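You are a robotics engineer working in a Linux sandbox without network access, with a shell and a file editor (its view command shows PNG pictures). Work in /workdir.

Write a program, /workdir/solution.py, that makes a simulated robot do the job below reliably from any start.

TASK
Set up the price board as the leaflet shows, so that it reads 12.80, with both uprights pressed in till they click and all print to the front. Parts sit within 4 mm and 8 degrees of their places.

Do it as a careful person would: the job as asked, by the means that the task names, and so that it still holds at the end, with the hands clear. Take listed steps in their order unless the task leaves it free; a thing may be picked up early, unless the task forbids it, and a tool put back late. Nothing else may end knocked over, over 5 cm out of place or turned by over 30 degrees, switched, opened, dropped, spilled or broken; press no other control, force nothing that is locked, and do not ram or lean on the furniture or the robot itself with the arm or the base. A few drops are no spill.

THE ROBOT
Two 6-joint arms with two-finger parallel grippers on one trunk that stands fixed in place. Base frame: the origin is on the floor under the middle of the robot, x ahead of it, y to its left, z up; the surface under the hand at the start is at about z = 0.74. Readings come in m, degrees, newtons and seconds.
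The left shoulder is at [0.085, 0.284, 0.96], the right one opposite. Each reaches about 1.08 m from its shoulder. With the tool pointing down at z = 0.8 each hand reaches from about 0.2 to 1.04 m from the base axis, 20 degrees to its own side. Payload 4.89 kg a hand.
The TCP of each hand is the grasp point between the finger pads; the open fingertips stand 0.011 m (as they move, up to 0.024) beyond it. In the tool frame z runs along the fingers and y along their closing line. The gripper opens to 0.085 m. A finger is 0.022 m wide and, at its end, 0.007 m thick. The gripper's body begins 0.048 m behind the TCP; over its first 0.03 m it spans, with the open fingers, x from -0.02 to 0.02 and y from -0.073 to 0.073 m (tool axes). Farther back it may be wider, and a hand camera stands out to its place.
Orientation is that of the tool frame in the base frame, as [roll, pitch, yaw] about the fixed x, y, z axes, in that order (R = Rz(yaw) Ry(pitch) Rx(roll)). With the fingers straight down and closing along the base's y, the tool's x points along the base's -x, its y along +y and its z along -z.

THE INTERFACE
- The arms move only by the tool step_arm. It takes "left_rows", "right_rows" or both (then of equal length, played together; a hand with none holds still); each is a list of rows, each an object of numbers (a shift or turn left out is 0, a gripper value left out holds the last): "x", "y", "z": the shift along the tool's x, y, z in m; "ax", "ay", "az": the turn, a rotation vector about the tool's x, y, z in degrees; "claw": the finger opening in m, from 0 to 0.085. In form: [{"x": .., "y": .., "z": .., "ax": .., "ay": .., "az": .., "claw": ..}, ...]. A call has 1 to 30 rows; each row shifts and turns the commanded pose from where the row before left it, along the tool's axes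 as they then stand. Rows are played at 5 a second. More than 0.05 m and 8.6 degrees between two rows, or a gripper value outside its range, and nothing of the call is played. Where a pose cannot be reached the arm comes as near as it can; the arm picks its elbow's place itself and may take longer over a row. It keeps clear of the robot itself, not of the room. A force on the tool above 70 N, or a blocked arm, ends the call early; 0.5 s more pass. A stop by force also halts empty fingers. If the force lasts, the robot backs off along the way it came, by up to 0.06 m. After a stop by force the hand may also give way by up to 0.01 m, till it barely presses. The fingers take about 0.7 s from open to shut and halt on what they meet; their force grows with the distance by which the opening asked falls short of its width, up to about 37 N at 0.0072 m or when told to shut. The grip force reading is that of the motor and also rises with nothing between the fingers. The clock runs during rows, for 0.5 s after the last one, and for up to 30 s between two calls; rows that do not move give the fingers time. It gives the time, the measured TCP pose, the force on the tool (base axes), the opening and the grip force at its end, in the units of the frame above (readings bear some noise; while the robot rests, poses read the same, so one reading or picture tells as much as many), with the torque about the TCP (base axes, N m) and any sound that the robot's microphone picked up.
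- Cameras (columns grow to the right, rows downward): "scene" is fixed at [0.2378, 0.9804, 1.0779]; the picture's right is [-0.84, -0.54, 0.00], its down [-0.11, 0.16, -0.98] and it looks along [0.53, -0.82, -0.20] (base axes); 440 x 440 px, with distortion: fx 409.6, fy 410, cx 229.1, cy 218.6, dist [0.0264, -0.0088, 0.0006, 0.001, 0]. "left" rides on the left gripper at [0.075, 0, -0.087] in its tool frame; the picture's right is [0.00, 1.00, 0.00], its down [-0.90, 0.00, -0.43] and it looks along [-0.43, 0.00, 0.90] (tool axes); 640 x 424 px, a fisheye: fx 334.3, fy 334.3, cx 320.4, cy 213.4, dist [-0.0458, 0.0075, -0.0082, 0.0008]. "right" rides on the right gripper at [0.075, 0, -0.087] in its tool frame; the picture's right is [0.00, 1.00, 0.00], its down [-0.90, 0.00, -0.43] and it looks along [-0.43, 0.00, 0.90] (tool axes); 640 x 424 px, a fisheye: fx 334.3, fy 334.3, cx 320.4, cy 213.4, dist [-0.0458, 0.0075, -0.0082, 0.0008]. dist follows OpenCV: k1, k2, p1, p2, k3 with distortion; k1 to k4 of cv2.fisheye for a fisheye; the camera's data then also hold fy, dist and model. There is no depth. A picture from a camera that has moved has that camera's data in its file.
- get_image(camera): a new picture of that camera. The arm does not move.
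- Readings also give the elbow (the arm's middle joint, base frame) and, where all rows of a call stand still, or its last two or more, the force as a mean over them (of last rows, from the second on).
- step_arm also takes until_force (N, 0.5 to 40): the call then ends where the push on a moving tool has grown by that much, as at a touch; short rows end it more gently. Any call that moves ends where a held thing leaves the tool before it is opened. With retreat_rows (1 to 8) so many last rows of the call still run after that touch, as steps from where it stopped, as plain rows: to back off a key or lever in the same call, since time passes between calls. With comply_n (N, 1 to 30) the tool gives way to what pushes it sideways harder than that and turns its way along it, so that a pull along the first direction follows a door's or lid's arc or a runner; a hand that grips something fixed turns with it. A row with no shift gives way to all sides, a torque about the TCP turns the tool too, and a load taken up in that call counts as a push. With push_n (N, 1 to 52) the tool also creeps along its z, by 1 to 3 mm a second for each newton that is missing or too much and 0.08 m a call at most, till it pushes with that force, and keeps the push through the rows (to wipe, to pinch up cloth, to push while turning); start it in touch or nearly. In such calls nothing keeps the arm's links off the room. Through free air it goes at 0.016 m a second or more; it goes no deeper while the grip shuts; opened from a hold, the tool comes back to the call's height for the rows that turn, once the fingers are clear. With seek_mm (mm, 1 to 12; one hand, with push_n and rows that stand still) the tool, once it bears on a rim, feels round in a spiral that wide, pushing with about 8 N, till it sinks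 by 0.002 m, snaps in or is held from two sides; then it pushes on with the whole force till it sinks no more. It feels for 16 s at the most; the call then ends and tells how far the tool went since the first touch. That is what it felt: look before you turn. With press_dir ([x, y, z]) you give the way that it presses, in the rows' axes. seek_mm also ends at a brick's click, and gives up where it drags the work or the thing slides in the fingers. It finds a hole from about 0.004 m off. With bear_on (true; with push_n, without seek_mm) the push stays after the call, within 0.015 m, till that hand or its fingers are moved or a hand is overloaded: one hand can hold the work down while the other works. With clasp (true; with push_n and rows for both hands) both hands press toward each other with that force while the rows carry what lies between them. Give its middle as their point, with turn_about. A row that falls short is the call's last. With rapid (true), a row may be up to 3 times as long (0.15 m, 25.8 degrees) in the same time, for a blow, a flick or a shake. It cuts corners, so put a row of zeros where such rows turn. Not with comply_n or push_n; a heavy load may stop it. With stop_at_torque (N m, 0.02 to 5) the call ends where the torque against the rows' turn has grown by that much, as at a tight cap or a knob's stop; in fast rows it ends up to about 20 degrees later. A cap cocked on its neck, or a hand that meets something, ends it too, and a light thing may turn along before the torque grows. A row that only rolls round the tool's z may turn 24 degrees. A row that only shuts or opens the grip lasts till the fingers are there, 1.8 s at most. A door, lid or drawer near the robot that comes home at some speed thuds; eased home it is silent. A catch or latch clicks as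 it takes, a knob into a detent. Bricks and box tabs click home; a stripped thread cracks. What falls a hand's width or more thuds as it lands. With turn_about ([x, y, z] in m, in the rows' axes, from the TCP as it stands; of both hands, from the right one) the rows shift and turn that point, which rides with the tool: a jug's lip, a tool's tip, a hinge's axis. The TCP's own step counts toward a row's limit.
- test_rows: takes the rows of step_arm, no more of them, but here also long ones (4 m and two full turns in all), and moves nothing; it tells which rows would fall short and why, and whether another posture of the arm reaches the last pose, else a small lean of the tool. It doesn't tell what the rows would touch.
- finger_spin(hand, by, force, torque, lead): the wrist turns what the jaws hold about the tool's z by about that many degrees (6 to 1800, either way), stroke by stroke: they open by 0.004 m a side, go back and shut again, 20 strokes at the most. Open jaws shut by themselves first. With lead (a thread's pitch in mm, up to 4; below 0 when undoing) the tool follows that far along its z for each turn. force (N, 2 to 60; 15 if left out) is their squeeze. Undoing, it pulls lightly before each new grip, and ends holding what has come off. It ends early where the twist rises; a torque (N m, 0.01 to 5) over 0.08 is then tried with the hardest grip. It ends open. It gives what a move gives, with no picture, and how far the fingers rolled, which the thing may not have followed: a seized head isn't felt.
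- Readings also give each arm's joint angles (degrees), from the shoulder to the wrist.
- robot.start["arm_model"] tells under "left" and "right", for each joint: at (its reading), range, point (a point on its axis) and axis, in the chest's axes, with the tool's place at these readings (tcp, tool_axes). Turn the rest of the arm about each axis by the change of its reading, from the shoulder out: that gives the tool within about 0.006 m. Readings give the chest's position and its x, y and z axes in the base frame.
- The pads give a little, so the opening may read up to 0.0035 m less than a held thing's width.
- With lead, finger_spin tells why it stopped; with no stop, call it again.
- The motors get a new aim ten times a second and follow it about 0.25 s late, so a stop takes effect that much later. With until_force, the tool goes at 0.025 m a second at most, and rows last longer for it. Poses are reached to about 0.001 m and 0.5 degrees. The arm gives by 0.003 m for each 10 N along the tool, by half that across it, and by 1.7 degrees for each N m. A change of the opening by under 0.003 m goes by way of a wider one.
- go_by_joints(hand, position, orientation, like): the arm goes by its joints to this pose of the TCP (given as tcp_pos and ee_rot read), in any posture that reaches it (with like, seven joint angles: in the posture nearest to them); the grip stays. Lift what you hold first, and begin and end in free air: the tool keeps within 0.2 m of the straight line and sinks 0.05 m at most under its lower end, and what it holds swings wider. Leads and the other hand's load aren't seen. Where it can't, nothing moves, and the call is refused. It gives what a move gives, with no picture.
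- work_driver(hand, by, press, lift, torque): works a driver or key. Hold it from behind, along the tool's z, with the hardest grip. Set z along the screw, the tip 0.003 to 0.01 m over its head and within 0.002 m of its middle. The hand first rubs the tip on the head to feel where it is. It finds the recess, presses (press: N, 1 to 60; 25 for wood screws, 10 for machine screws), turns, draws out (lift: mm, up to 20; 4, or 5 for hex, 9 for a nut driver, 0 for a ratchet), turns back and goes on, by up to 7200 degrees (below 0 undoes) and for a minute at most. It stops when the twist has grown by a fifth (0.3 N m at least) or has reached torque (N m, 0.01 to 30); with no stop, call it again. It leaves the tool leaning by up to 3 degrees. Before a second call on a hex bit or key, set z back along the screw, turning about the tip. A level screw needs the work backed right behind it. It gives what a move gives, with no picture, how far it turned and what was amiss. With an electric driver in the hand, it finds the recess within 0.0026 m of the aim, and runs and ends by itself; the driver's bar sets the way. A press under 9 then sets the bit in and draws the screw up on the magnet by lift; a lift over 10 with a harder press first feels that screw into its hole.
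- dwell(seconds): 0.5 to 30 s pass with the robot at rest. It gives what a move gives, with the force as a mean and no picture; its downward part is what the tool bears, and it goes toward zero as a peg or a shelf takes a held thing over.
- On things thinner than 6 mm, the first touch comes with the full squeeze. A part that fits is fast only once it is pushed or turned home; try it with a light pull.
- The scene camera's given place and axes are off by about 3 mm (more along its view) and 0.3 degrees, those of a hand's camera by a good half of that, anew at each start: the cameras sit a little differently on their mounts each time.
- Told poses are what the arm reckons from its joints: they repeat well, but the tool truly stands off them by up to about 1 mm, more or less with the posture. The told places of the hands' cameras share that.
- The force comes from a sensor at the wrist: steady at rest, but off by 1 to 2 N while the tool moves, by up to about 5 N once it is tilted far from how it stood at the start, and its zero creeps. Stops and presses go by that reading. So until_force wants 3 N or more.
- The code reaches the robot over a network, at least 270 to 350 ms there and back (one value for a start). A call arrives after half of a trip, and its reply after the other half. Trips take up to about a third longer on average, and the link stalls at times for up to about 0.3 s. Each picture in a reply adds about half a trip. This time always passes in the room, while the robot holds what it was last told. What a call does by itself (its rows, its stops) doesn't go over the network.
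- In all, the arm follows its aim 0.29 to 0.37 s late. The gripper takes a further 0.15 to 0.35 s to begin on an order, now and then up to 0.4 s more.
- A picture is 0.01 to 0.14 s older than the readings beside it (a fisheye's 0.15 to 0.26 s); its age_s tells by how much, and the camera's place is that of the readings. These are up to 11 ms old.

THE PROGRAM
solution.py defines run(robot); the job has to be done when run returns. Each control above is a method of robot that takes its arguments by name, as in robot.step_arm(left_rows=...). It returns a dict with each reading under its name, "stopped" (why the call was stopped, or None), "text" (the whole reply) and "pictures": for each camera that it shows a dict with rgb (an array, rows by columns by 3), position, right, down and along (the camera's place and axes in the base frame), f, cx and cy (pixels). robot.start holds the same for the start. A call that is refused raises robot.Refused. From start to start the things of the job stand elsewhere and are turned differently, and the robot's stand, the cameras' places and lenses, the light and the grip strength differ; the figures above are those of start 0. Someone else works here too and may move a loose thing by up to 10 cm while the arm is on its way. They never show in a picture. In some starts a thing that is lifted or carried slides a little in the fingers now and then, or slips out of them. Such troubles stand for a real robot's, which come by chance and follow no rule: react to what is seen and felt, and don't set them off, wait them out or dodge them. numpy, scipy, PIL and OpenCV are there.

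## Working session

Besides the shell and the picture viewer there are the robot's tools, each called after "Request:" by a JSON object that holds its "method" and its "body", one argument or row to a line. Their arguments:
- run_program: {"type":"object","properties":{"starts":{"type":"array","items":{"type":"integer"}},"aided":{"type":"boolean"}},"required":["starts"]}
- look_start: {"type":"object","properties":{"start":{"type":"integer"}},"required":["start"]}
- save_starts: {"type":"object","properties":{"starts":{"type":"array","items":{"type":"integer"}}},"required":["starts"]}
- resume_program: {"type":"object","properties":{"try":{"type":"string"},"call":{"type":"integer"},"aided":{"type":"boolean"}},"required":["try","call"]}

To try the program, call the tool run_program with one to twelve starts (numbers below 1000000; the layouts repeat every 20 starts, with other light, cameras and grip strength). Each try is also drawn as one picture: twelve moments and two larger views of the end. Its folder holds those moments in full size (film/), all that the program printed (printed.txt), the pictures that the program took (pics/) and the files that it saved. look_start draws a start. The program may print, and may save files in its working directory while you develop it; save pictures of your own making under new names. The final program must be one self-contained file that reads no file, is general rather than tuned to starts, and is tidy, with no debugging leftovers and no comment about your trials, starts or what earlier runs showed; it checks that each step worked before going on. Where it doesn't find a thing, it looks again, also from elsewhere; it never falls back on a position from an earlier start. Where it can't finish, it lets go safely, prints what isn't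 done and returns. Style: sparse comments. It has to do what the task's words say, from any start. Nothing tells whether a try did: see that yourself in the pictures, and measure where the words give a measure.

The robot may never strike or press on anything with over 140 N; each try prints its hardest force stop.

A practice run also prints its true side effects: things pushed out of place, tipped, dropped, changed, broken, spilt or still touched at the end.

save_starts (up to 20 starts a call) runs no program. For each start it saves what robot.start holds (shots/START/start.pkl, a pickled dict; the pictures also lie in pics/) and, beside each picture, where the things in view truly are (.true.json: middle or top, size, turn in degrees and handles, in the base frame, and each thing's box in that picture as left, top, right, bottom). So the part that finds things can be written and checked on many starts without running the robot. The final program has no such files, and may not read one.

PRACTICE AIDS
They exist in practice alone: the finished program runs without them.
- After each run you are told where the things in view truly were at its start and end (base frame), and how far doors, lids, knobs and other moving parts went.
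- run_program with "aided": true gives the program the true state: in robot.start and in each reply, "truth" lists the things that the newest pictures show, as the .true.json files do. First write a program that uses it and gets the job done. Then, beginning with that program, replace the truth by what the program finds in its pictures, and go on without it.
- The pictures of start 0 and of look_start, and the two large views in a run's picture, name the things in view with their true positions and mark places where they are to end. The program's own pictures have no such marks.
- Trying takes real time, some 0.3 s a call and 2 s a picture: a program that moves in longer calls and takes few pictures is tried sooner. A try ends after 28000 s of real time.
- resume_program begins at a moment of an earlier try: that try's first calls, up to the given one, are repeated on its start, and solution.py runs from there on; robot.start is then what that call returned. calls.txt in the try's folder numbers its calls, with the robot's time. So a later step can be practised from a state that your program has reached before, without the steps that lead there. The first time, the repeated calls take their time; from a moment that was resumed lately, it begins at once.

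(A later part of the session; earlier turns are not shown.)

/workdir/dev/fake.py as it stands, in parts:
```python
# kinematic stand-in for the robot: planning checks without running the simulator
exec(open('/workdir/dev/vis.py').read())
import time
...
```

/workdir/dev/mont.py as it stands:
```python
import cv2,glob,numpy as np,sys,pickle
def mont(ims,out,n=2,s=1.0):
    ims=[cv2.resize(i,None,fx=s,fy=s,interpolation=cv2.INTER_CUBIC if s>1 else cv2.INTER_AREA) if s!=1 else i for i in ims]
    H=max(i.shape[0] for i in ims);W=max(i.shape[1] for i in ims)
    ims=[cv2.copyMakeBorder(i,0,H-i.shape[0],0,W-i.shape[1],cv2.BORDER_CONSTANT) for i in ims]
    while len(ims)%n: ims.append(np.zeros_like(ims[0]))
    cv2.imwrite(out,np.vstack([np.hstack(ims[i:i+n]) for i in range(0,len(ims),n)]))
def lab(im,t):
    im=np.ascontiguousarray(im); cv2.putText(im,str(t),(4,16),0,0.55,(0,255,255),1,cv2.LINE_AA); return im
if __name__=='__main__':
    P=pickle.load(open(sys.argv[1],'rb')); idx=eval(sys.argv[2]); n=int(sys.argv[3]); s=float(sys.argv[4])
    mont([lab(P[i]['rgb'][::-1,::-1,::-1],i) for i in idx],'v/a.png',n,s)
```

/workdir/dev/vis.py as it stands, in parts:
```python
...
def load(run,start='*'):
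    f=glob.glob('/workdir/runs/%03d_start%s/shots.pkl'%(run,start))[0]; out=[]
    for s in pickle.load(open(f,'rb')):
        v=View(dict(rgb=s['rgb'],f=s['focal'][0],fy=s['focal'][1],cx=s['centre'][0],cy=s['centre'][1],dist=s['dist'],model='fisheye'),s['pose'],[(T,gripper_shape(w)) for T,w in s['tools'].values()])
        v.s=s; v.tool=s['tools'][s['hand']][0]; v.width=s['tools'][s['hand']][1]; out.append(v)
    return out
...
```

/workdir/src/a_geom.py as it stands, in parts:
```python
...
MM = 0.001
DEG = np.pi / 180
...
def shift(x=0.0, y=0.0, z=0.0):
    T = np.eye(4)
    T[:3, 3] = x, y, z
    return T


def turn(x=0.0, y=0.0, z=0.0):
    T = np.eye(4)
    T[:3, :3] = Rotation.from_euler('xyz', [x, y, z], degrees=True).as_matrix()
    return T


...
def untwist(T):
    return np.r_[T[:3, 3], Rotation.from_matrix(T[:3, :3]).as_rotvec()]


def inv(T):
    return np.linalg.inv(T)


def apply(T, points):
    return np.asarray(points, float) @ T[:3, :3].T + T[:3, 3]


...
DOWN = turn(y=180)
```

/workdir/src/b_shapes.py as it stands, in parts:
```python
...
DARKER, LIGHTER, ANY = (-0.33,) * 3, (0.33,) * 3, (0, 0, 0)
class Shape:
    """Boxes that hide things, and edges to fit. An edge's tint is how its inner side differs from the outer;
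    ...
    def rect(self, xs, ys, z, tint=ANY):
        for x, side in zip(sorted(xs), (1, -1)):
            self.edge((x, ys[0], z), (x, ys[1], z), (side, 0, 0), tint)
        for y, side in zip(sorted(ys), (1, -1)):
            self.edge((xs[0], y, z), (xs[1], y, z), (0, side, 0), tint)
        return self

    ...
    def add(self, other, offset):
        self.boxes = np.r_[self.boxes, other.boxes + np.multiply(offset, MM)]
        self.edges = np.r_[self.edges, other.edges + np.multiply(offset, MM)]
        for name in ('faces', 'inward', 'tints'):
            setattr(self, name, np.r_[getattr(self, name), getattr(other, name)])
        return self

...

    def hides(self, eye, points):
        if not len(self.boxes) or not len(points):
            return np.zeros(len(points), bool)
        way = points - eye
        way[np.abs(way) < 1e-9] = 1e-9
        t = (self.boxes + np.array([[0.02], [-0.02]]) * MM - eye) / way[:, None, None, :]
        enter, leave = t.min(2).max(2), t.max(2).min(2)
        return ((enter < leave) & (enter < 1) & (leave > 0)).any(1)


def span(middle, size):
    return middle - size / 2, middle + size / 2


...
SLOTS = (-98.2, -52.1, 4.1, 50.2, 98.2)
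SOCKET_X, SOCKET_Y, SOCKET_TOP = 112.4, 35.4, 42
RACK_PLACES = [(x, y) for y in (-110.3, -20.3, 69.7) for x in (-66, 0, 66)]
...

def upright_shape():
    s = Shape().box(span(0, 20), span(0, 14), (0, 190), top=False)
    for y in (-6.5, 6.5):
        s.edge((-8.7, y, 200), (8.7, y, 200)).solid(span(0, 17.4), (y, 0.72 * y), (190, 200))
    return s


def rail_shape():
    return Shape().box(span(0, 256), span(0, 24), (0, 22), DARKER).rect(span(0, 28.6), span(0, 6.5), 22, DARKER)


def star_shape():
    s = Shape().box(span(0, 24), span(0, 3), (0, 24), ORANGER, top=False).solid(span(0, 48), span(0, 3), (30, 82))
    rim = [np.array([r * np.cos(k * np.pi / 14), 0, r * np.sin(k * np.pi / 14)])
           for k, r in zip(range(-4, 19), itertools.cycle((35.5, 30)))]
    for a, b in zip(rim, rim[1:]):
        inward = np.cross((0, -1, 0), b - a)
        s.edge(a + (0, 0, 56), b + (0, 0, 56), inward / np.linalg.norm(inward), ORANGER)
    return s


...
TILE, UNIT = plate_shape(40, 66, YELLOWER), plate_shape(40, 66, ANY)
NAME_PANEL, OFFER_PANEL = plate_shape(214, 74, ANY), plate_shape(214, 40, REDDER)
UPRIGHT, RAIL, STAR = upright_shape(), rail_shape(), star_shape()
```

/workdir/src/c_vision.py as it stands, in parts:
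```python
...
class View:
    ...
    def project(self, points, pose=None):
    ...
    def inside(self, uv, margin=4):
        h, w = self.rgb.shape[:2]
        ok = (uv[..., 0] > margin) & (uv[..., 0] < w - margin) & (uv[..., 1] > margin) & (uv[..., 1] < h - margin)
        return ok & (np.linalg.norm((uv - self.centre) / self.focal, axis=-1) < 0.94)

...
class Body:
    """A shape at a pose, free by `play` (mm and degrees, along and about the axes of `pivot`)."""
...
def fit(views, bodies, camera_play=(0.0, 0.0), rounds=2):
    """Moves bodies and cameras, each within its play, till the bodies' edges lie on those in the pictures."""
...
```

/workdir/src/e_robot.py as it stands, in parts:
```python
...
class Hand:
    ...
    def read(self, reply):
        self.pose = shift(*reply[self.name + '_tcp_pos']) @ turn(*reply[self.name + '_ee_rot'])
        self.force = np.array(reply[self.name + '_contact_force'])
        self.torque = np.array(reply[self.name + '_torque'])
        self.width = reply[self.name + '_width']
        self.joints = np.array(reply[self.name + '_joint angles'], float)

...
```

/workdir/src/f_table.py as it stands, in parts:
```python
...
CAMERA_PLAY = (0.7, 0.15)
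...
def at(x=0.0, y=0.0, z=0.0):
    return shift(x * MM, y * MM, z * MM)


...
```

View /workdir/v/a.png

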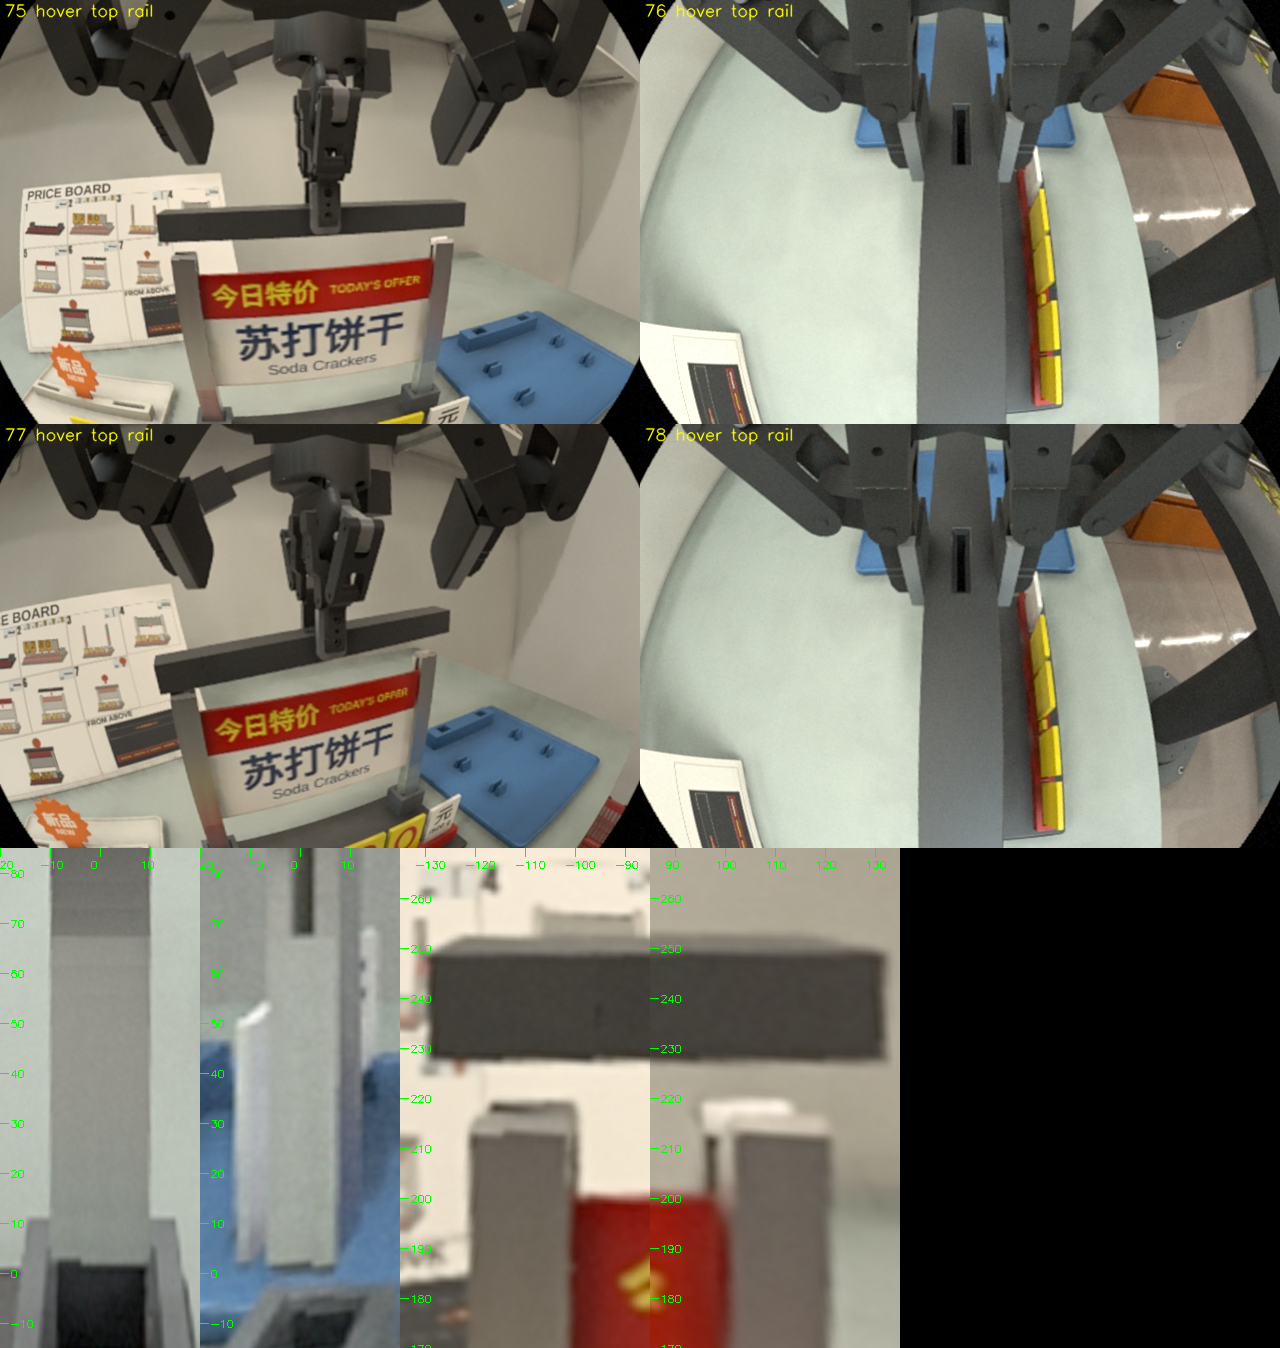

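```bash
cd /workdir; python3 - <<'E'
s=open('src/b_shapes.py').read()
a=s.index("def upright_shape"); b=s.index("def star_shape")
s=s[:a]+'''def upright_shape():
    s = Shape().box(span(0, 20), span(0, 14), (2, 198), top=False)
    for k in (-1, 1):
        s.edge((-8.7, 6.7 * k, 199), (8.7, 6.7 * k, 199), faces=((0, k, 0), (0, 0, 1)))
        for y in (-2.3, 2.3):
            s.edge((10 * k, y, GROOVE_FOOT), (10 * k, y, 188), (0, -y, 0), DARKER, ((k, 0, 0), (-k, 0, 0)))
    return s


def rail_shape():
    return Shape().box(span(0, 256), span(0, 24), (0, 22), DARKER).rect(span(0, 28.6), span(0, 6.5), 22, DARKER)


'''+s[b:]
s=s.replace("SOCKET_X, SOCKET_Y, SOCKET_TOP = 112.4, 35.4, 42","SOCKET_X, SOCKET_Y, SOCKET_TOP, GROOVE_FOOT = 112.2, 35.4, 42, 68")
s=s.replace('''    def hides(self, eye, points):''','''    def bounds(self):
        points = np.vstack([self.boxes.reshape(-1, 3), self.edges.reshape(-1, 3)])
        return points.min(0), points.max(0)

    def patches(self, size):
        """Middles, outward normals and areas of patches that cover the boxes."""
        found = []
        for box, axis, side in itertools.product(self.boxes, range(3), (0, 1)):
            counts = np.where(np.arange(3) == axis, 1, np.ceil((box[1] - box[0]) / size)).astype(int)
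            steps = (box[1] - box[0]) / counts
            middles = box[0] + (np.array(list(np.ndindex(*counts))) + 0.5) * steps
            middles[:, axis] = box[side, axis]
            found += [(*m, *np.eye(3)[axis] * (2 * side - 1), steps.prod() / steps[axis]) for m in middles]
        found = np.array(found)
        return found[:, :3], found[:, 3:6], found[:, 6]

    def hides(self, eye, points):''')
open('src/b_shapes.py','w').write(s)
E
cat > src/d2_wide.py <<'E'


# ---------------------------------------------------------------- wide searches for a part that has slid or fallen

class Probe:
    """A view with the distance to what is known at each pixel."""

    def __init__(self, view, solids):
        self.view, self.eye = view, view.pose[:3, 3]
        h, w = view.rgb.shape[:2]
        rays = view.rays(np.stack(np.meshgrid(np.arange(0.5, w, 2), np.arange(0.5, h, 2)), -1)).reshape(-1, 3)
        depth = np.full(len(rays), 9.0)
        for pose, shape in view.screens + list(solids):
            eye, local = apply(inv(pose), self.eye), rays @ pose[:3, :3] + 1e-12
            for box in shape.boxes - eye:
                middle, radius = box.mean(0), np.linalg.norm(box[1] - box[0]) / 2
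                near = np.flatnonzero(local @ middle > np.sqrt(middle @ middle - radius ** 2)) \
                    if middle @ middle > radius ** 2 else np.arange(len(rays))
                t = box[:, None] / local[near]
                enter, leave = t.min(0).max(1), t.max(0).min(1)
                hit = (enter < leave) & (enter > 0)
                depth[near[hit]] = np.minimum(depth[near[hit]], enter[hit])
        self.depth = cv2.resize(depth.reshape(h // 2, w // 2).astype(np.float32), (w, h), interpolation=cv2.INTER_NEAREST)

    def pixels(self, points, slack=0.004):
        """Row and column of each point, and whether it can be seen."""
        uv = self.view.project(points)
        u, v = np.moveaxis(np.clip(np.round(uv), 0, np.array(self.depth.shape[::-1]) - 1).astype(int), -1, 0)
        return uv, (v, u), self.view.inside(uv) & (np.linalg.norm(points - self.eye, axis=-1) < self.depth[v, u] + slack)


def carry(poses, vectors, w=1):
    """Points (w = 1) or directions (w = 0) as they lie at each of the poses."""
    return vectors @ poses[:, :3, :3].transpose(0, 2, 1) + w * poses[:, None, :3, 3]


def scatter(poses, spread, pivot, rng):
    """Each pose shifted and turned about the pivot at random (mm and degrees)."""
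    v = rng.normal(size=(len(poses), 6)) * spread * np.repeat([MM, DEG], 3)
    moves = np.tile(np.eye(4), (len(poses), 1, 1))
    moves[:, :3, :3], moves[:, :3, 3] = Rotation.from_rotvec(v[:, 3:]).as_matrix(), v[:, :3]
    return poses @ shift(*pivot) @ moves @ shift(*-pivot)


def climb(score, poses, spread, pivot, keep=40, laps=10, tries=20):
    """The best poses climb the score by shrinking random steps. Returns scores and poses, best first."""
    rng = np.random.default_rng(0)
    scores = np.concatenate([score(poses[i:i + 1000]) for i in range(0, len(poses), 1000)])
    for lap in range(laps):
        order = np.argsort(-scores)[:keep if lap < laps // 2 else max(keep // 3, 1)]
        scores, poses = scores[order], poses[order]
        trials = scatter(np.repeat(poses, tries, axis=0), np.multiply(spread, 0.8 ** lap), pivot, rng)
        results = score(trials).reshape(-1, tries)
        best = results.argmax(1) + tries * np.arange(len(poses))
        better = results.max(1) > scores
        scores[better], poses[better] = results.max(1)[better], trials[best][better]
    order = np.argsort(-scores)
    return scores[order], poses[order]


def edge_scorer(probes, shape, blur=1.4):
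    """A function that rates poses by how much of the shape's outline lies on edges in the pictures."""
    lengths = np.linalg.norm(shape.edges[:, 1] - shape.edges[:, 0], axis=1)
    counts = np.clip(np.round(lengths / 0.006), 1, 10).astype(int)
    edge = np.repeat(np.arange(len(counts)), counts)
    along = np.concatenate([(np.arange(n) + 0.5) / n for n in counts])[:, None]
    ways = (shape.edges[:, 1] - shape.edges[:, 0])[edge]
    points, steps = shape.edges[edge, 0] + along * ways, ways / counts[edge, None]
    slopes = []
    for probe in probes:
        smooth = cv2.GaussianBlur(probe.view.rgb, (0, 0), blur)
        level = 25 + cv2.GaussianBlur(smooth.mean(2), (0, 0), 8)
        slopes.append(np.stack(np.gradient(smooth, axis=(1, 0)), -1) / level[..., None, None])

    def score(poses):
        world, total = carry(poses, points), np.zeros(len(poses))
        for probe, slope in zip(probes, slopes):
            uv, index, seen = probe.pixels(world)
            to_eye = np.einsum('nji,nj->ni', poses[:, :3, :3], probe.eye - poses[:, :3, 3])[:, None] - points
            seen &= (np.einsum('mfc,nmc->nmf', shape.faces[edge], to_eye) >= 0).any(-1)
            way = probe.view.project(world + 0.1 * carry(poses, steps, 0)) - uv
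            length = np.linalg.norm(way, axis=-1) + 1e-9
            way, g = way[..., None, :] / length[..., None, None], slope[index]
            across, lengthwise = g[..., 0] * way[..., 1] - g[..., 1] * way[..., 0], (g * way).sum(-1)
            contrast = np.maximum(np.abs(across).mean(-1) - 2 * np.abs(lengthwise).mean(-1), 0)
            total += (seen * np.minimum(10 * length, 12) * (contrast / (contrast + 0.025) - 0.2)).sum(1)
        return total
    return score


def slide_search(probes, shape, pose, grip):
    """The pose of a held part that may have slid and turned between the pads; `grip` is the tool in its frame."""
    centred = Shape().add(shape, (0, 0, 0))
    rng = np.random.default_rng(0)
    score, tool = edge_scorer(probes, centred), pose @ grip
    starts = np.vstack([tool[None]] + [scatter(np.tile(tool, (count, 1, 1)), spread, np.zeros(3), rng)
                                       for count, spread in ((500, (5, 0, 5, 0, 3, 0)), (2500, (14, 0, 16, 0, 12, 0)))])
    scores, tools = climb(lambda poses: score(poses @ inv(grip)), starts, (4, 0.4, 4, 0, 3, 0), np.zeros(3), keep=24)
    return tools[0] @ inv(grip)
E
python3 - <<'E'
s=open('/workdir/src/d2_wide.py').read()
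s=s.replace("    centred = Shape().add(shape, (0, 0, 0))\n","").replace("edge_scorer(probes, centred)","edge_scorer(probes, shape)")
open('/workdir/src/d2_wide.py','w').write(s)
E
mv src/d2_wide.py src/d_wide.py
cat > /tmp/b.py <<'E'
exec(open('/workdir/dev/vis.py').read())
import time
G={'tile':(TILE,at(z=58)@DOWN),'unit':(UNIT,at(z=58)@DOWN),'upri':(UPRIGHT,at(z=110)@turn(z=90)@DOWN@turn(y=-40)),'name':(NAME_PANEL,at(z=66)@turn(z=180)@DOWN),'offe':(OFFER_PANEL,at(z=39)@turn(z=180)@DOWN),'top ':(RAIL,at(z=27.5)@turn(z=180)@DOWN),'star':(STAR,at(z=72)@DOWN)}
for run,st in ((7,0),(8,0),(8,1),(8,3),(8,4),(8,5),(8,9)):
    V=load(run,st)
    for k,v in enumerate(V):
        tg=v.s['tag']
        if tg.startswith('hover') and V[k-1].s['tag']!=tg:
            sh,g=G[tg[6:10]]; vs=V[k:k+2]; h=[x for x in vs if x.width<0.03][0]
            if h.width<0.002: continue
            t0=time.time(); P0=h.tool@inv(g); P=slide_search([Probe(x,[]) for x in vs],sh,P0,g)
            b=Body(sh,P,(2,1,2,.7,2,.7),shift(*g[:3,3]),reach=4); fit(vs,[b],CAMERA_PLAY,3)
            d=untwist(inv(P0@shift(*g[:3,3]))@b.pose@shift(*g[:3,3]))/np.repeat([MM,DEG],3)
            if np.abs(d).max()>1.8 or b.match<0.7 or k<17: print(run,st,k,tg,d,'%.2f %d'%(b.match,b.seen),'%.1fs'%(time.time()-t0))
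E
python3 /tmp/b.py
```

```text
7 0 12 hover unit tile [-0.71 -0.85  0.46  0.04 -0.02 -0.4 ] 0.88 49 0.5s
7 0 26 hover tile 8 [-0.15 -0.43 -0.14  0.06 -0.57 -0.39] 0.69 37 0.5s
7 0 36 hover tile 1 [ 2.92 -0.87  0.39  0.2   2.53 -0.15] 0.76 41 0.5s
7 0 41 hover upright [  0.27  -0.85 -53.98  -0.41  -0.18  -0.07] 0.57 65 0.6s
7 0 48 hover upright [  0.13  -2.37 -50.14  -0.25   0.2    0.08] 0.46 52 0.6s
7 0 60 hover offer panel [ 2.01 -0.08 -2.14  0.34  0.01  0.03] 0.97 91 0.5s
8 0 12 hover unit tile [ 0.56 -0.74 -3.73 -0.08 -0.04 -0.27] 0.78 40 0.5s
8 0 24 hover tile 8 [ 0.13 -0.58 -5.87  0.12  0.3  -0.31] 0.67 37 0.5s
8 0 36 hover tile 1 [ 3.13 -0.87  0.71  0.21  1.95 -0.14] 0.72 39 0.5s
8 0 43 hover upright [ -0.14  -0.71 -53.29  -0.46   0.13  -0.12] 0.64 74 0.6s
8 0 58 hover upright [  0.34 -11.25 -33.62  -2.79  -0.04  -0.19] 0.95 101 0.6s
8 1 12 hover unit tile [-0.03 -0.39  0.19 -0.01 -0.71 -0.34] 0.80 44 0.5s
8 1 37 hover upright [  0.    -0.21 -53.53  -0.2   -0.05  -0.08] 0.66 76 0.6s
8 1 44 hover upright [ -0.27  -1.25 -49.     0.1    0.21  -0.02] 0.64 74 0.6s
8 1 61 hover name panel [ -1.33  -0.24 -18.37  -0.08  -2.95  -0.32] 0.49 50 0.5s
8 1 73 hover top rail [-1.87 -0.11 -0.84  0.09 -0.08  0.18] 0.89 94 0.5s
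8 1 78 hover star [ 0.29  0.88  1.27 -1.32 -2.17 -0.59] 0.61 28 0.4s
8 3 12 hover unit tile [-0.77 -0.26  0.47 -0.12 -0.46 -0.23] 0.81 47 0.5s
8 3 37 hover upright [ -0.4   -1.32 -55.02   0.11  -0.01  -0.12] 0.62 73 0.6s
8 3 50 hover upright [  0.03   0.12 -50.89  -0.47  -0.03  -0.07] 0.68 77 0.6s
8 4 14 hover unit tile [-0.89  0.44  0.15 -0.03  0.33  0.52] 0.80 45 0.5s
8 4 19 hover tile 0 [-0.72  0.52  1.25 -0.09  0.21  0.39] 0.68 39 0.5s
8 4 24 hover tile 8 [-2.51  0.29  0.37 -0.27 -1.25  0.57] 0.80 45 0.4s
8 4 41 hover upright [ -0.18   0.19 -54.31  -0.27  -0.12  -0.21] 0.66 76 0.6s
8 4 48 hover upright [  0.25  -1.99 -50.17  -1.    -0.05  -0.14] 0.47 54 0.6s
8 5 16 hover unit tile [ 0.33 -0.05  0.28  0.22  0.07 -0.29] 0.80 43 0.5s
8 5 23 hover tile 0 [ 0.24  0.09  1.17  0.04  0.83 -0.05] 0.68 39 0.5s
8 5 28 hover tile 8 [ 0.94 -0.17  1.86  0.38  0.9   0.04] 0.70 47 0.5s
8 5 35 hover tile 2 [-0.31 -0.01  0.95 -0.1  -0.67 -0.23] 0.69 40 0.5s
8 5 49 hover upright [ -0.14  -1.9  -53.73  -0.32   0.13   0.12] 0.63 73 0.6s
8 5 54 hover upright [ -0.4   -2.21 -59.41  -0.28   0.25   0.11] 0.61 72 0.6s
8 9 12 hover unit tile [ 0.58 -0.41  1.16  0.02 -0.3  -0.07] 0.83 44 0.5s
8 9 32 hover tile 1 [ 0.89 -0.72 -2.22  0.24 -0.34 -0.34] 0.78 40 0.4s
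8 9 37 hover upright [  0.47  -0.77 -52.29   0.06  -0.31  -0.08] 0.65 74 0.6s
```

```bash
cd /workdir; python3 - <<'E'
s=open('/workdir/src/d_wide.py').read()
a=s.index("    def score(poses):\n        world, total"); b=s.index("def slide_search")
s=s[:a]+'''    def score(poses):
        world, total = carry(poses, points), np.zeros(len(poses))
        for probe, slope in zip(probes, slopes):
            uv, index, seen = probe.pixels(world)
            to_eye = np.einsum('nji,nj->ni', poses[:, :3, :3], probe.eye - poses[:, :3, 3])[:, None] - points
            facing = np.einsum('mfc,nmc->nmf', shape.faces[edge], to_eye)
            way, inward = (probe.view.project(world + carry(poses, v, 0)) - uv for v in (0.1 * steps, inwards))
            length = np.linalg.norm(way, axis=-1) + 1e-9
            way /= length[..., None]
            normal = way[..., ::-1] * [-1, 1]
            normal *= np.sign((normal * inward).sum(-1) + 1e-12)[..., None]
            across, lengthwise = (np.einsum('nmcd,nmd->nmc', slope[index], v) for v in (normal, way))
            tinted = shape.tints[edge].any(1) & ~(facing > 0).all(-1)
            contrast = np.where(tinted, (across * shape.tints[edge]).sum(-1), np.abs(across).mean(-1))
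            contrast = np.maximum(contrast - 1.5 * np.abs(lengthwise).mean(-1), 0)
            weight = 10 * length * (seen & (facing >= 0).any(-1))
            shown, worth = (np.add.reduceat(v, firsts, axis=1) for v in (weight, weight * contrast / (contrast + 0.02)))
            total += (np.sqrt(shown) * (worth / (shown + 1e-9) - 0.4)).sum(1)
        return total
    return score


'''+s[b:]
s=s.replace("    slopes = []\n","    inwards, firsts, slopes = 0.3 * MM * shape.inward[edge], np.cumsum(counts) - counts, []\n")
open('/workdir/src/d_wide.py','w').write(s)
E
cat > /tmp/b.py <<'E'
exec(open('/workdir/dev/vis.py').read())
import time
G={'tile':(TILE,at(z=58)@DOWN),'unit':(UNIT,at(z=58)@DOWN),'upri':(UPRIGHT,at(z=110)@turn(z=90)@DOWN@turn(y=-40)),'name':(NAME_PANEL,at(z=66)@turn(z=180)@DOWN),'offe':(OFFER_PANEL,at(z=39)@turn(z=180)@DOWN),'top ':(RAIL,at(z=27.5)@turn(z=180)@DOWN),'star':(STAR,at(z=72)@DOWN)}
rng=np.random.default_rng(1); n=0
for run,st in ((7,0),(8,0),(8,1),(8,3),(8,4),(8,5),(8,9)):
    V=load(run,st)
    for k,v in enumerate(V):
        tg=v.s['tag']
        if tg.startswith('hover') and V[k-1].s['tag']!=tg:
            sh,g=G[tg[6:10]]; vs=V[k:k+2]; h=[x for x in vs if x.width<0.03][0]
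            if h.width<0.002: continue
            t0=time.time(); P0=h.tool@inv(g)
            e=rng.uniform(-1,1,3)*[14,22,14]; P1=h.tool@at(e[0],0,e[1])@turn(y=e[2])@inv(g)
            P=slide_search([Probe(x,[]) for x in vs],sh,P1,g)
            b=Body(sh,P,(2,1,2,.7,2,.7),shift(*g[:3,3]),reach=4); fit([copy.copy(x) for x in vs],[b],CAMERA_PLAY,3)
            c=Body(sh,P0,(2,1,2,.7,2,.7),shift(*g[:3,3]),reach=4); fit([copy.copy(x) for x in vs],[c],CAMERA_PLAY,3)
            D=lambda b:untwist(inv(P0@shift(*g[:3,3]))@b.pose@shift(*g[:3,3]))/np.repeat([MM,DEG],3)
            n+=1
            if np.abs(D(b)-D(c)).max()>1 or b.match<0.6: print(run,st,k,tg,e.round(),D(b).round(1),'%.2f %d'%(b.match,b.seen),D(c).round(1),'%.2f %d'%(c.match,c.seen),'%.1fs'%(time.time()-t0))
print(n)
E
python3 /tmp/b.py
```

```text
8 0 12 hover unit tile [13. 10.  1.] [ 0.5 -0.6 -3.9 -0.1 -0.  -0.3] 0.82 42 [ 0.1 -0.5 -0.5 -0.1  0.1 -0.4] 0.76 41 0.7s
8 0 24 hover tile 8 [  0. -17.   3.] [-1.3 -0.3 -6.2 -0.  -1.2 -0.6] 0.73 41 [-0.9 -0.2 -0.   0.1  0.1 -0.3] 0.60 34 0.7s
8 0 36 hover tile 1 [-13.   1.  -1.] [ 4.  -1.   1.3  0.2  2.7 -0.1] 0.67 37 [ 1.2 -0.5  0.2  0.2 -0.1 -0.2] 0.80 43 0.7s
8 0 58 hover upright [  3. -11.  10.] [  0.2 -11.1 -32.6  -2.9   0.   -0.2] 0.97 103 [-0.6  0.4  0.3 -0.1  0.3  0.2] 0.37 26 0.9s
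8 1 78 hover star [-13.   8.  12.] [ 2.2  0.8  0.9 -1.3  0.2 -0.8] 0.61 28 [ 0.1  0.7  0.6  0.1 -1.7 -0.1] 0.54 26 0.7s
8 3 50 hover upright [-11.   6.  -3.] [-0.2 -0.  -2.3 -0.  -0.1 -0. ] 0.99 71 [ 0.   0.3 -0.1 -0.3 -0.1 -0.1] 1.00 72 0.8s
8 9 22 hover tile 8 [-9. -5. -8.] [ 0.3 -0.3 -1.8  0.2 -0.2 -0.3] 0.75 39 [ 1.2 -0.2 -1.3  0.1  0.9 -0.2] 0.76 41 0.6s
56
```

```bash
cd /workdir && ls -la && wc -l src/*.py dev/*.py && cat mk.sh && cat src/a_geom.py src/b_shapes.py
```

```text
total 108
drwxr-xr-x  9 agent agent  4096 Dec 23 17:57 .
drwxr-xr-x 22 root  root   4096 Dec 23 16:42 ..
drwxr-xr-x  2 agent agent  4096 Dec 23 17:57 dev
-rwxr-xr-x  1 agent agent    71 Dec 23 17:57 mk.sh
drwxr-xr-x  2 agent agent  4096 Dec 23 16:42 pics
drwxr-xr-x 16 agent agent  4096 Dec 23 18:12 runs
drwxr-xr-x 22 agent agent  4096 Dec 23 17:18 shots
-rw-r--r--  1 agent agent 66758 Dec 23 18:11 solution.py
drwxr-xr-x  2 agent agent  4096 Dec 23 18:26 src
drwxr-xr-x  3 agent agent  4096 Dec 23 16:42 start0
drwxr-xr-x  2 agent agent  4096 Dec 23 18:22 v
   69 src/a_geom.py
  198 src/b_shapes.py
  195 src/c_vision.py
  106 src/d_search.py
  104 src/d_wide.py
  177 src/e_robot.py
  215 src/f_table.py
  155 src/g_base.py
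  246 src/h_parts.py
   27 dev/dbg.py
   12 dev/e1.py
   33 dev/e2.py
   55 dev/e3.py
   32 dev/e4.py
   15 dev/e5.py
   17 dev/e6.py
   22 dev/fake.py
   36 dev/geo.py
   45 dev/lib0.py
   15 dev/m1.py
   35 dev/m2.py
   12 dev/mont.py
   11 dev/t.py
   87 dev/vis.py
 1919 total
#!/bin/sh
cd /workdir; cat src/*.py dev/dbg.py dev/$1.py > solution.py
"""Sets up the price board: tiles 1 2 8 0 and unit, two uprights, two panels, top rail, star."""
import copy
import dataclasses
import functools
import itertools

import cv2
import numpy as np
from scipy.ndimage import gaussian_filter1d
from scipy.optimize import linear_sum_assignment
from scipy.spatial.distance import cdist
from scipy.spatial.transform import Rotation

MM = 0.001
DEG = np.pi / 180
UP = np.array([0.0, 0.0, 1.0])


# ---------------------------------------------------------------- poses (4 x 4 matrices)

def shift(x=0.0, y=0.0, z=0.0):
    T = np.eye(4)
    T[:3, 3] = x, y, z
    return T


def turn(x=0.0, y=0.0, z=0.0):
    T = np.eye(4)
    T[:3, :3] = Rotation.from_euler('xyz', [x, y, z], degrees=True).as_matrix()
    return T


def twist(v):
    T = shift(*v[:3])
    T[:3, :3] = Rotation.from_rotvec(v[3:]).as_matrix()
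    return T


def untwist(T):
    return np.r_[T[:3, 3], Rotation.from_matrix(T[:3, :3]).as_rotvec()]


def inv(T):
    return np.linalg.inv(T)


def apply(T, points):
    return np.asarray(points, float) @ T[:3, :3].T + T[:3, 3]


def yaw_of(T):
    return np.arctan2(T[1, 0], T[0, 0]) / DEG


def wrap(angle, period=360.0):
    return (angle + period / 2) % period - period / 2


def planar(x, y, yaw, z):
    return shift(x, y, z) @ turn(z=yaw)


def apart(A, B):
    d = untwist(inv(A) @ B)
    return np.linalg.norm(d[:3]), np.linalg.norm(d[3:]) / DEG


DOWN = turn(y=180)


# ---------------------------------------------------------------- shapes (mm; x to the right, y to the back, z up)

REDDER, YELLOWER, BLUER, ORANGER = (0.9, -0.6, -0.3), (0.45, 0.35, -0.8), (-0.8, 0.0, 0.8), (0.8, -0.2, -0.6)
DARKER, LIGHTER, ANY = (-0.33,) * 3, (0.33,) * 3, (0, 0, 0)


class Shape:
    """Boxes that hide things, and edges to fit. An edge's tint is how its inner side differs from the outer;
    on an edge between two faces it holds only where one of them is turned away."""

    def __init__(self):
        self.boxes = np.zeros((0, 2, 3))
        self.edges = np.zeros((0, 2, 3))
        self.faces = np.zeros((0, 2, 3))
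        self.inward = np.zeros((0, 3))
        self.tints = np.zeros((0, 3))

    def edge(self, a, b, inward=(0, 0, 0), tint=ANY, faces=((0, 0, 0),) * 2):
        self.edges = np.r_[self.edges, [np.array([a, b]) * MM]]
        self.faces = np.r_[self.faces, [faces]]
        self.inward = np.r_[self.inward, [inward]]
        self.tints = np.r_[self.tints, [tint]]
        return self

    def rect(self, xs, ys, z, tint=ANY):
        for x, side in zip(sorted(xs), (1, -1)):
            self.edge((x, ys[0], z), (x, ys[1], z), (side, 0, 0), tint)
        for y, side in zip(sorted(ys), (1, -1)):
            self.edge((xs[0], y, z), (xs[1], y, z), (0, side, 0), tint)
        return self

    def solid(self, xs, ys, zs):
        self.boxes = np.r_[self.boxes, [np.sort(np.array([xs, ys, zs]), axis=1).T * MM]]
        return self

    def box(self, xs, ys, zs, tint=ANY, foot=True, top=True):
        ends = np.sort(np.array([xs, ys, zs], float), axis=1)
        for axis, i, j in itertools.product(range(3), (0, 1), (0, 1)):
            u, v = (axis + 1) % 3, (axis + 2) % 3
            points = np.zeros((2, 3))
            points[:, axis], points[:, u], points[:, v] = ends[axis], ends[u, i], ends[v, j]
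            faces = np.eye(3)[[u, v]] * [[2 * i - 1], [2 * j - 1]]
            if (foot or faces[:, 2].min() >= 0) and (top or faces[:, 2].max() <= 0):
                self.edge(*points, -faces.sum(0), tint, faces)
        return self.solid(xs, ys, zs)

    def add(self, other, offset):
        self.boxes = np.r_[self.boxes, other.boxes + np.multiply(offset, MM)]
        self.edges = np.r_[self.edges, other.edges + np.multiply(offset, MM)]
        for name in ('faces', 'inward', 'tints'):
            setattr(self, name, np.r_[getattr(self, name), getattr(other, name)])
        return self

    def distance(self, points):
        """Each point's distance from the nearest box, below 0 inside."""
        over = np.maximum(self.boxes[:, 0] - points[..., None, :], points[..., None, :] - self.boxes[:, 1])
        return (np.linalg.norm(np.maximum(over, 0), axis=-1) + np.minimum(over.max(-1), 0)).min(-1)

    def skin(self, spacing=0.018):
        """Points all over the boxes."""
        return np.vstack([list(itertools.product(*[np.linspace(a, b, 2 + int((b - a) / spacing)) for a, b in box.T]))
                          for box in self.boxes])

    def bounds(self):
        points = np.vstack([self.boxes.reshape(-1, 3), self.edges.reshape(-1, 3)])
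        return points.min(0), points.max(0)

    def patches(self, size):
        """Middles, outward normals and areas of patches that cover the boxes."""
        found = []
        for box, axis, side in itertools.product(self.boxes, range(3), (0, 1)):
            counts = np.where(np.arange(3) == axis, 1, np.ceil((box[1] - box[0]) / size)).astype(int)
            steps = (box[1] - box[0]) / counts
            middles = box[0] + (np.array(list(np.ndindex(*counts))) + 0.5) * steps
            middles[:, axis] = box[side, axis]
            found += [(*m, *np.eye(3)[axis] * (2 * side - 1), steps.prod() / steps[axis]) for m in middles]
        found = np.array(found)
        return found[:, :3], found[:, 3:6], found[:, 6]

    def hides(self, eye, points):
        if not len(self.boxes) or not len(points):
            return np.zeros(len(points), bool)
        way = points - eye
        way[np.abs(way) < 1e-9] = 1e-9
        t = (self.boxes + np.array([[0.02], [-0.02]]) * MM - eye) / way[:, None, None, :]
        enter, leave = t.min(2).max(2), t.max(2).min(2)
        return ((enter < leave) & (enter < 1) & (leave > 0)).any(1)


def span(middle, size):
    return middle - size / 2, middle + size / 2


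def tip_depth(width):
    """How far the fingertips stand beyond the TCP."""
    return np.sqrt(0.057 ** 2 - (width / 2 - 0.006) ** 2) - 0.0327


def gripper_shape(width):
    half, tip = width / MM / 2, tip_depth(width) / MM
    s = Shape().solid((-39, 39), (-44, 44), (-250, -72)).solid((-22, 22), (-74, 74), (-80, -47))
    s.solid((58, 95), (-20, 20), (-125, -92))
    for side in (-1, 1):
        s.solid((-11.5, 11.5), (side * half, side * (half + 9)), (tip - 22, tip + 0.5))
        s.solid((-11.5, 11.5), (side * half, side * (half + 15)), (tip - 45, tip - 12))
        s.solid((-20, 20), (side * (half * 0.6 + 1), side * (half + 36)), (-50, tip - 36))
    return s


def open_fingers_shape():
    s = Shape()
    for k in (-1, 1):
        s.edge((10.6, k * 44.45, -26.6), (10.6, k * 44.45, 10.1), (0, k, 0), LIGHTER)
        s.edge((10.6, k * 49.7, -26.6), (10.6, k * 49.7, -2), (0, -k, 0), LIGHTER)
        s.edge((10.6, k * 44.45, -26.6), (10.6, k * 49.7, -26.6), (0, 0, 1), LIGHTER)
        s.edge((10.6, k * 42.6, 10.1), (10.6, k * 49.7, 10.1), (0, 0, -1), DARKER)
        s.edge((10.6, k * 42.6, 10.1), (-10.6, k * 42.6, 10.1), (0, 0, -1), DARKER)
        s.edge((-10.6, k * 42.6, 10.1), (-10.6, k * 42.6, -26.6), (0, k, 0), DARKER)
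    return s


PLATE_TOP, STRIP_Y, STRIP_TOP = 14, -40, 34
SLOTS = (-98.2, -52.1, 4.1, 50.2, 98.2)
SOCKET_X, SOCKET_Y, SOCKET_TOP, GROOVE_FOOT = 112.2, 35.4, 42, 68
RACK_PLACES = [(x, y) for y in (-110.3, -20.3, 69.7) for x in (-66, 0, 66)]


def base_shape():
    s = Shape().solid(span(0, 266), span(0, 126), (0, PLATE_TOP - 0.5)).rect(span(0, 270), span(0, 129.8), 11.5, DARKER)
    s.box(span(0, 250.5), span(STRIP_Y, 18.2), (PLATE_TOP, STRIP_TOP), REDDER)
    s.box(span(-24, 9.1), span(STRIP_Y, 4.1), (STRIP_TOP, 48), YELLOWER, foot=False)
    for x in SLOTS:
        s.rect(span(x, 43.6), span(STRIP_Y, 7), STRIP_TOP, DARKER)
    for x in (-SOCKET_X, SOCKET_X):
        s.box(span(x, 36), span(SOCKET_Y, 30), (PLATE_TOP, SOCKET_TOP), foot=False)
        s.rect(span(x, 24.6), span(SOCKET_Y, 18.3), SOCKET_TOP, DARKER)
    return s


def plate_shape(width, height, tint):
    return Shape().box(span(0, width), span(0, 4), (0, height), tint)


def upright_shape():
    s = Shape().box(span(0, 20), span(0, 14), (2, 198), top=False)
    for k in (-1, 1):
        s.edge((-8.7, 6.7 * k, 199), (8.7, 6.7 * k, 199), faces=((0, k, 0), (0, 0, 1)))
        for y in (-2.3, 2.3):
            s.edge((10 * k, y, GROOVE_FOOT), (10 * k, y, 188), (0, -y, 0), DARKER, ((k, 0, 0), (-k, 0, 0)))
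    return s


def rail_shape():
    return Shape().box(span(0, 256), span(0, 24), (0, 22), DARKER).rect(span(0, 28.6), span(0, 6.5), 22, DARKER)


def star_shape():
    s = Shape().box(span(0, 24), span(0, 3), (0, 24), ORANGER, top=False).solid(span(0, 48), span(0, 3), (30, 82))
    rim = [np.array([r * np.cos(k * np.pi / 14), 0, r * np.sin(k * np.pi / 14)])
           for k, r in zip(range(-4, 19), itertools.cycle((35.5, 30)))]
    for a, b in zip(rim, rim[1:]):
        inward = np.cross((0, -1, 0), b - a)
        s.edge(a + (0, 0, 56), b + (0, 0, 56), inward / np.linalg.norm(inward), ORANGER)
    return s


def figure_rack_shape():
    s = Shape().rect(span(0, 220), span(0, 280), 8).solid(span(0, 216), span(0, 276), (0, 6))
    for x, y in RACK_PLACES[1::3]:
        s.box(span(x, 188), span(y, 17), (8, 24), foot=False)
    return s


def frame_rack_shape():
    s = Shape().rect(span(0, 280), span(0, 290), 8, BLUER).solid(span(0, 276), span(0, 286), (0, 7))
    s.box(span(0, 160), span(107, 32), (8, 34), foot=False)
    for x, y in itertools.product((-70, 70), (-45, 30)):
        s.solid(span(x, 22), span(y, 16), (8, 22))
    return s


def arc(x, z, radius_x, radius_z, first=0, last=360):
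    return [(x + radius_x * np.cos(a), z + radius_z * np.sin(a)) for a in np.linspace(first, last, 24) * DEG]


STROKES = {'0': [arc(0, 42, 11, 17.5)],
           '1': [[(-7, 52), (3, 59), (3, 25)]],
           '2': [arc(0, 50, 10, 9.5, 165, -30) + [(-10, 26), (11, 26)]],
           '4': [[(6, 25), (6, 59), (-11, 35), (13, 35)]],
           '7': [[(-11, 58), (11, 58), (-3, 25)]],
           '8': [arc(0, 51, 9.5, 8.5), arc(0, 34.5, 11, 10)]}

BASE, FIGURE_RACK, FRAME_RACK = base_shape(), figure_rack_shape(), frame_rack_shape()
TILE, UNIT = plate_shape(40, 66, YELLOWER), plate_shape(40, 66, ANY)
NAME_PANEL, OFFER_PANEL = plate_shape(214, 74, ANY), plate_shape(214, 40, REDDER)
UPRIGHT, RAIL, STAR = upright_shape(), rail_shape(), star_shape()
```

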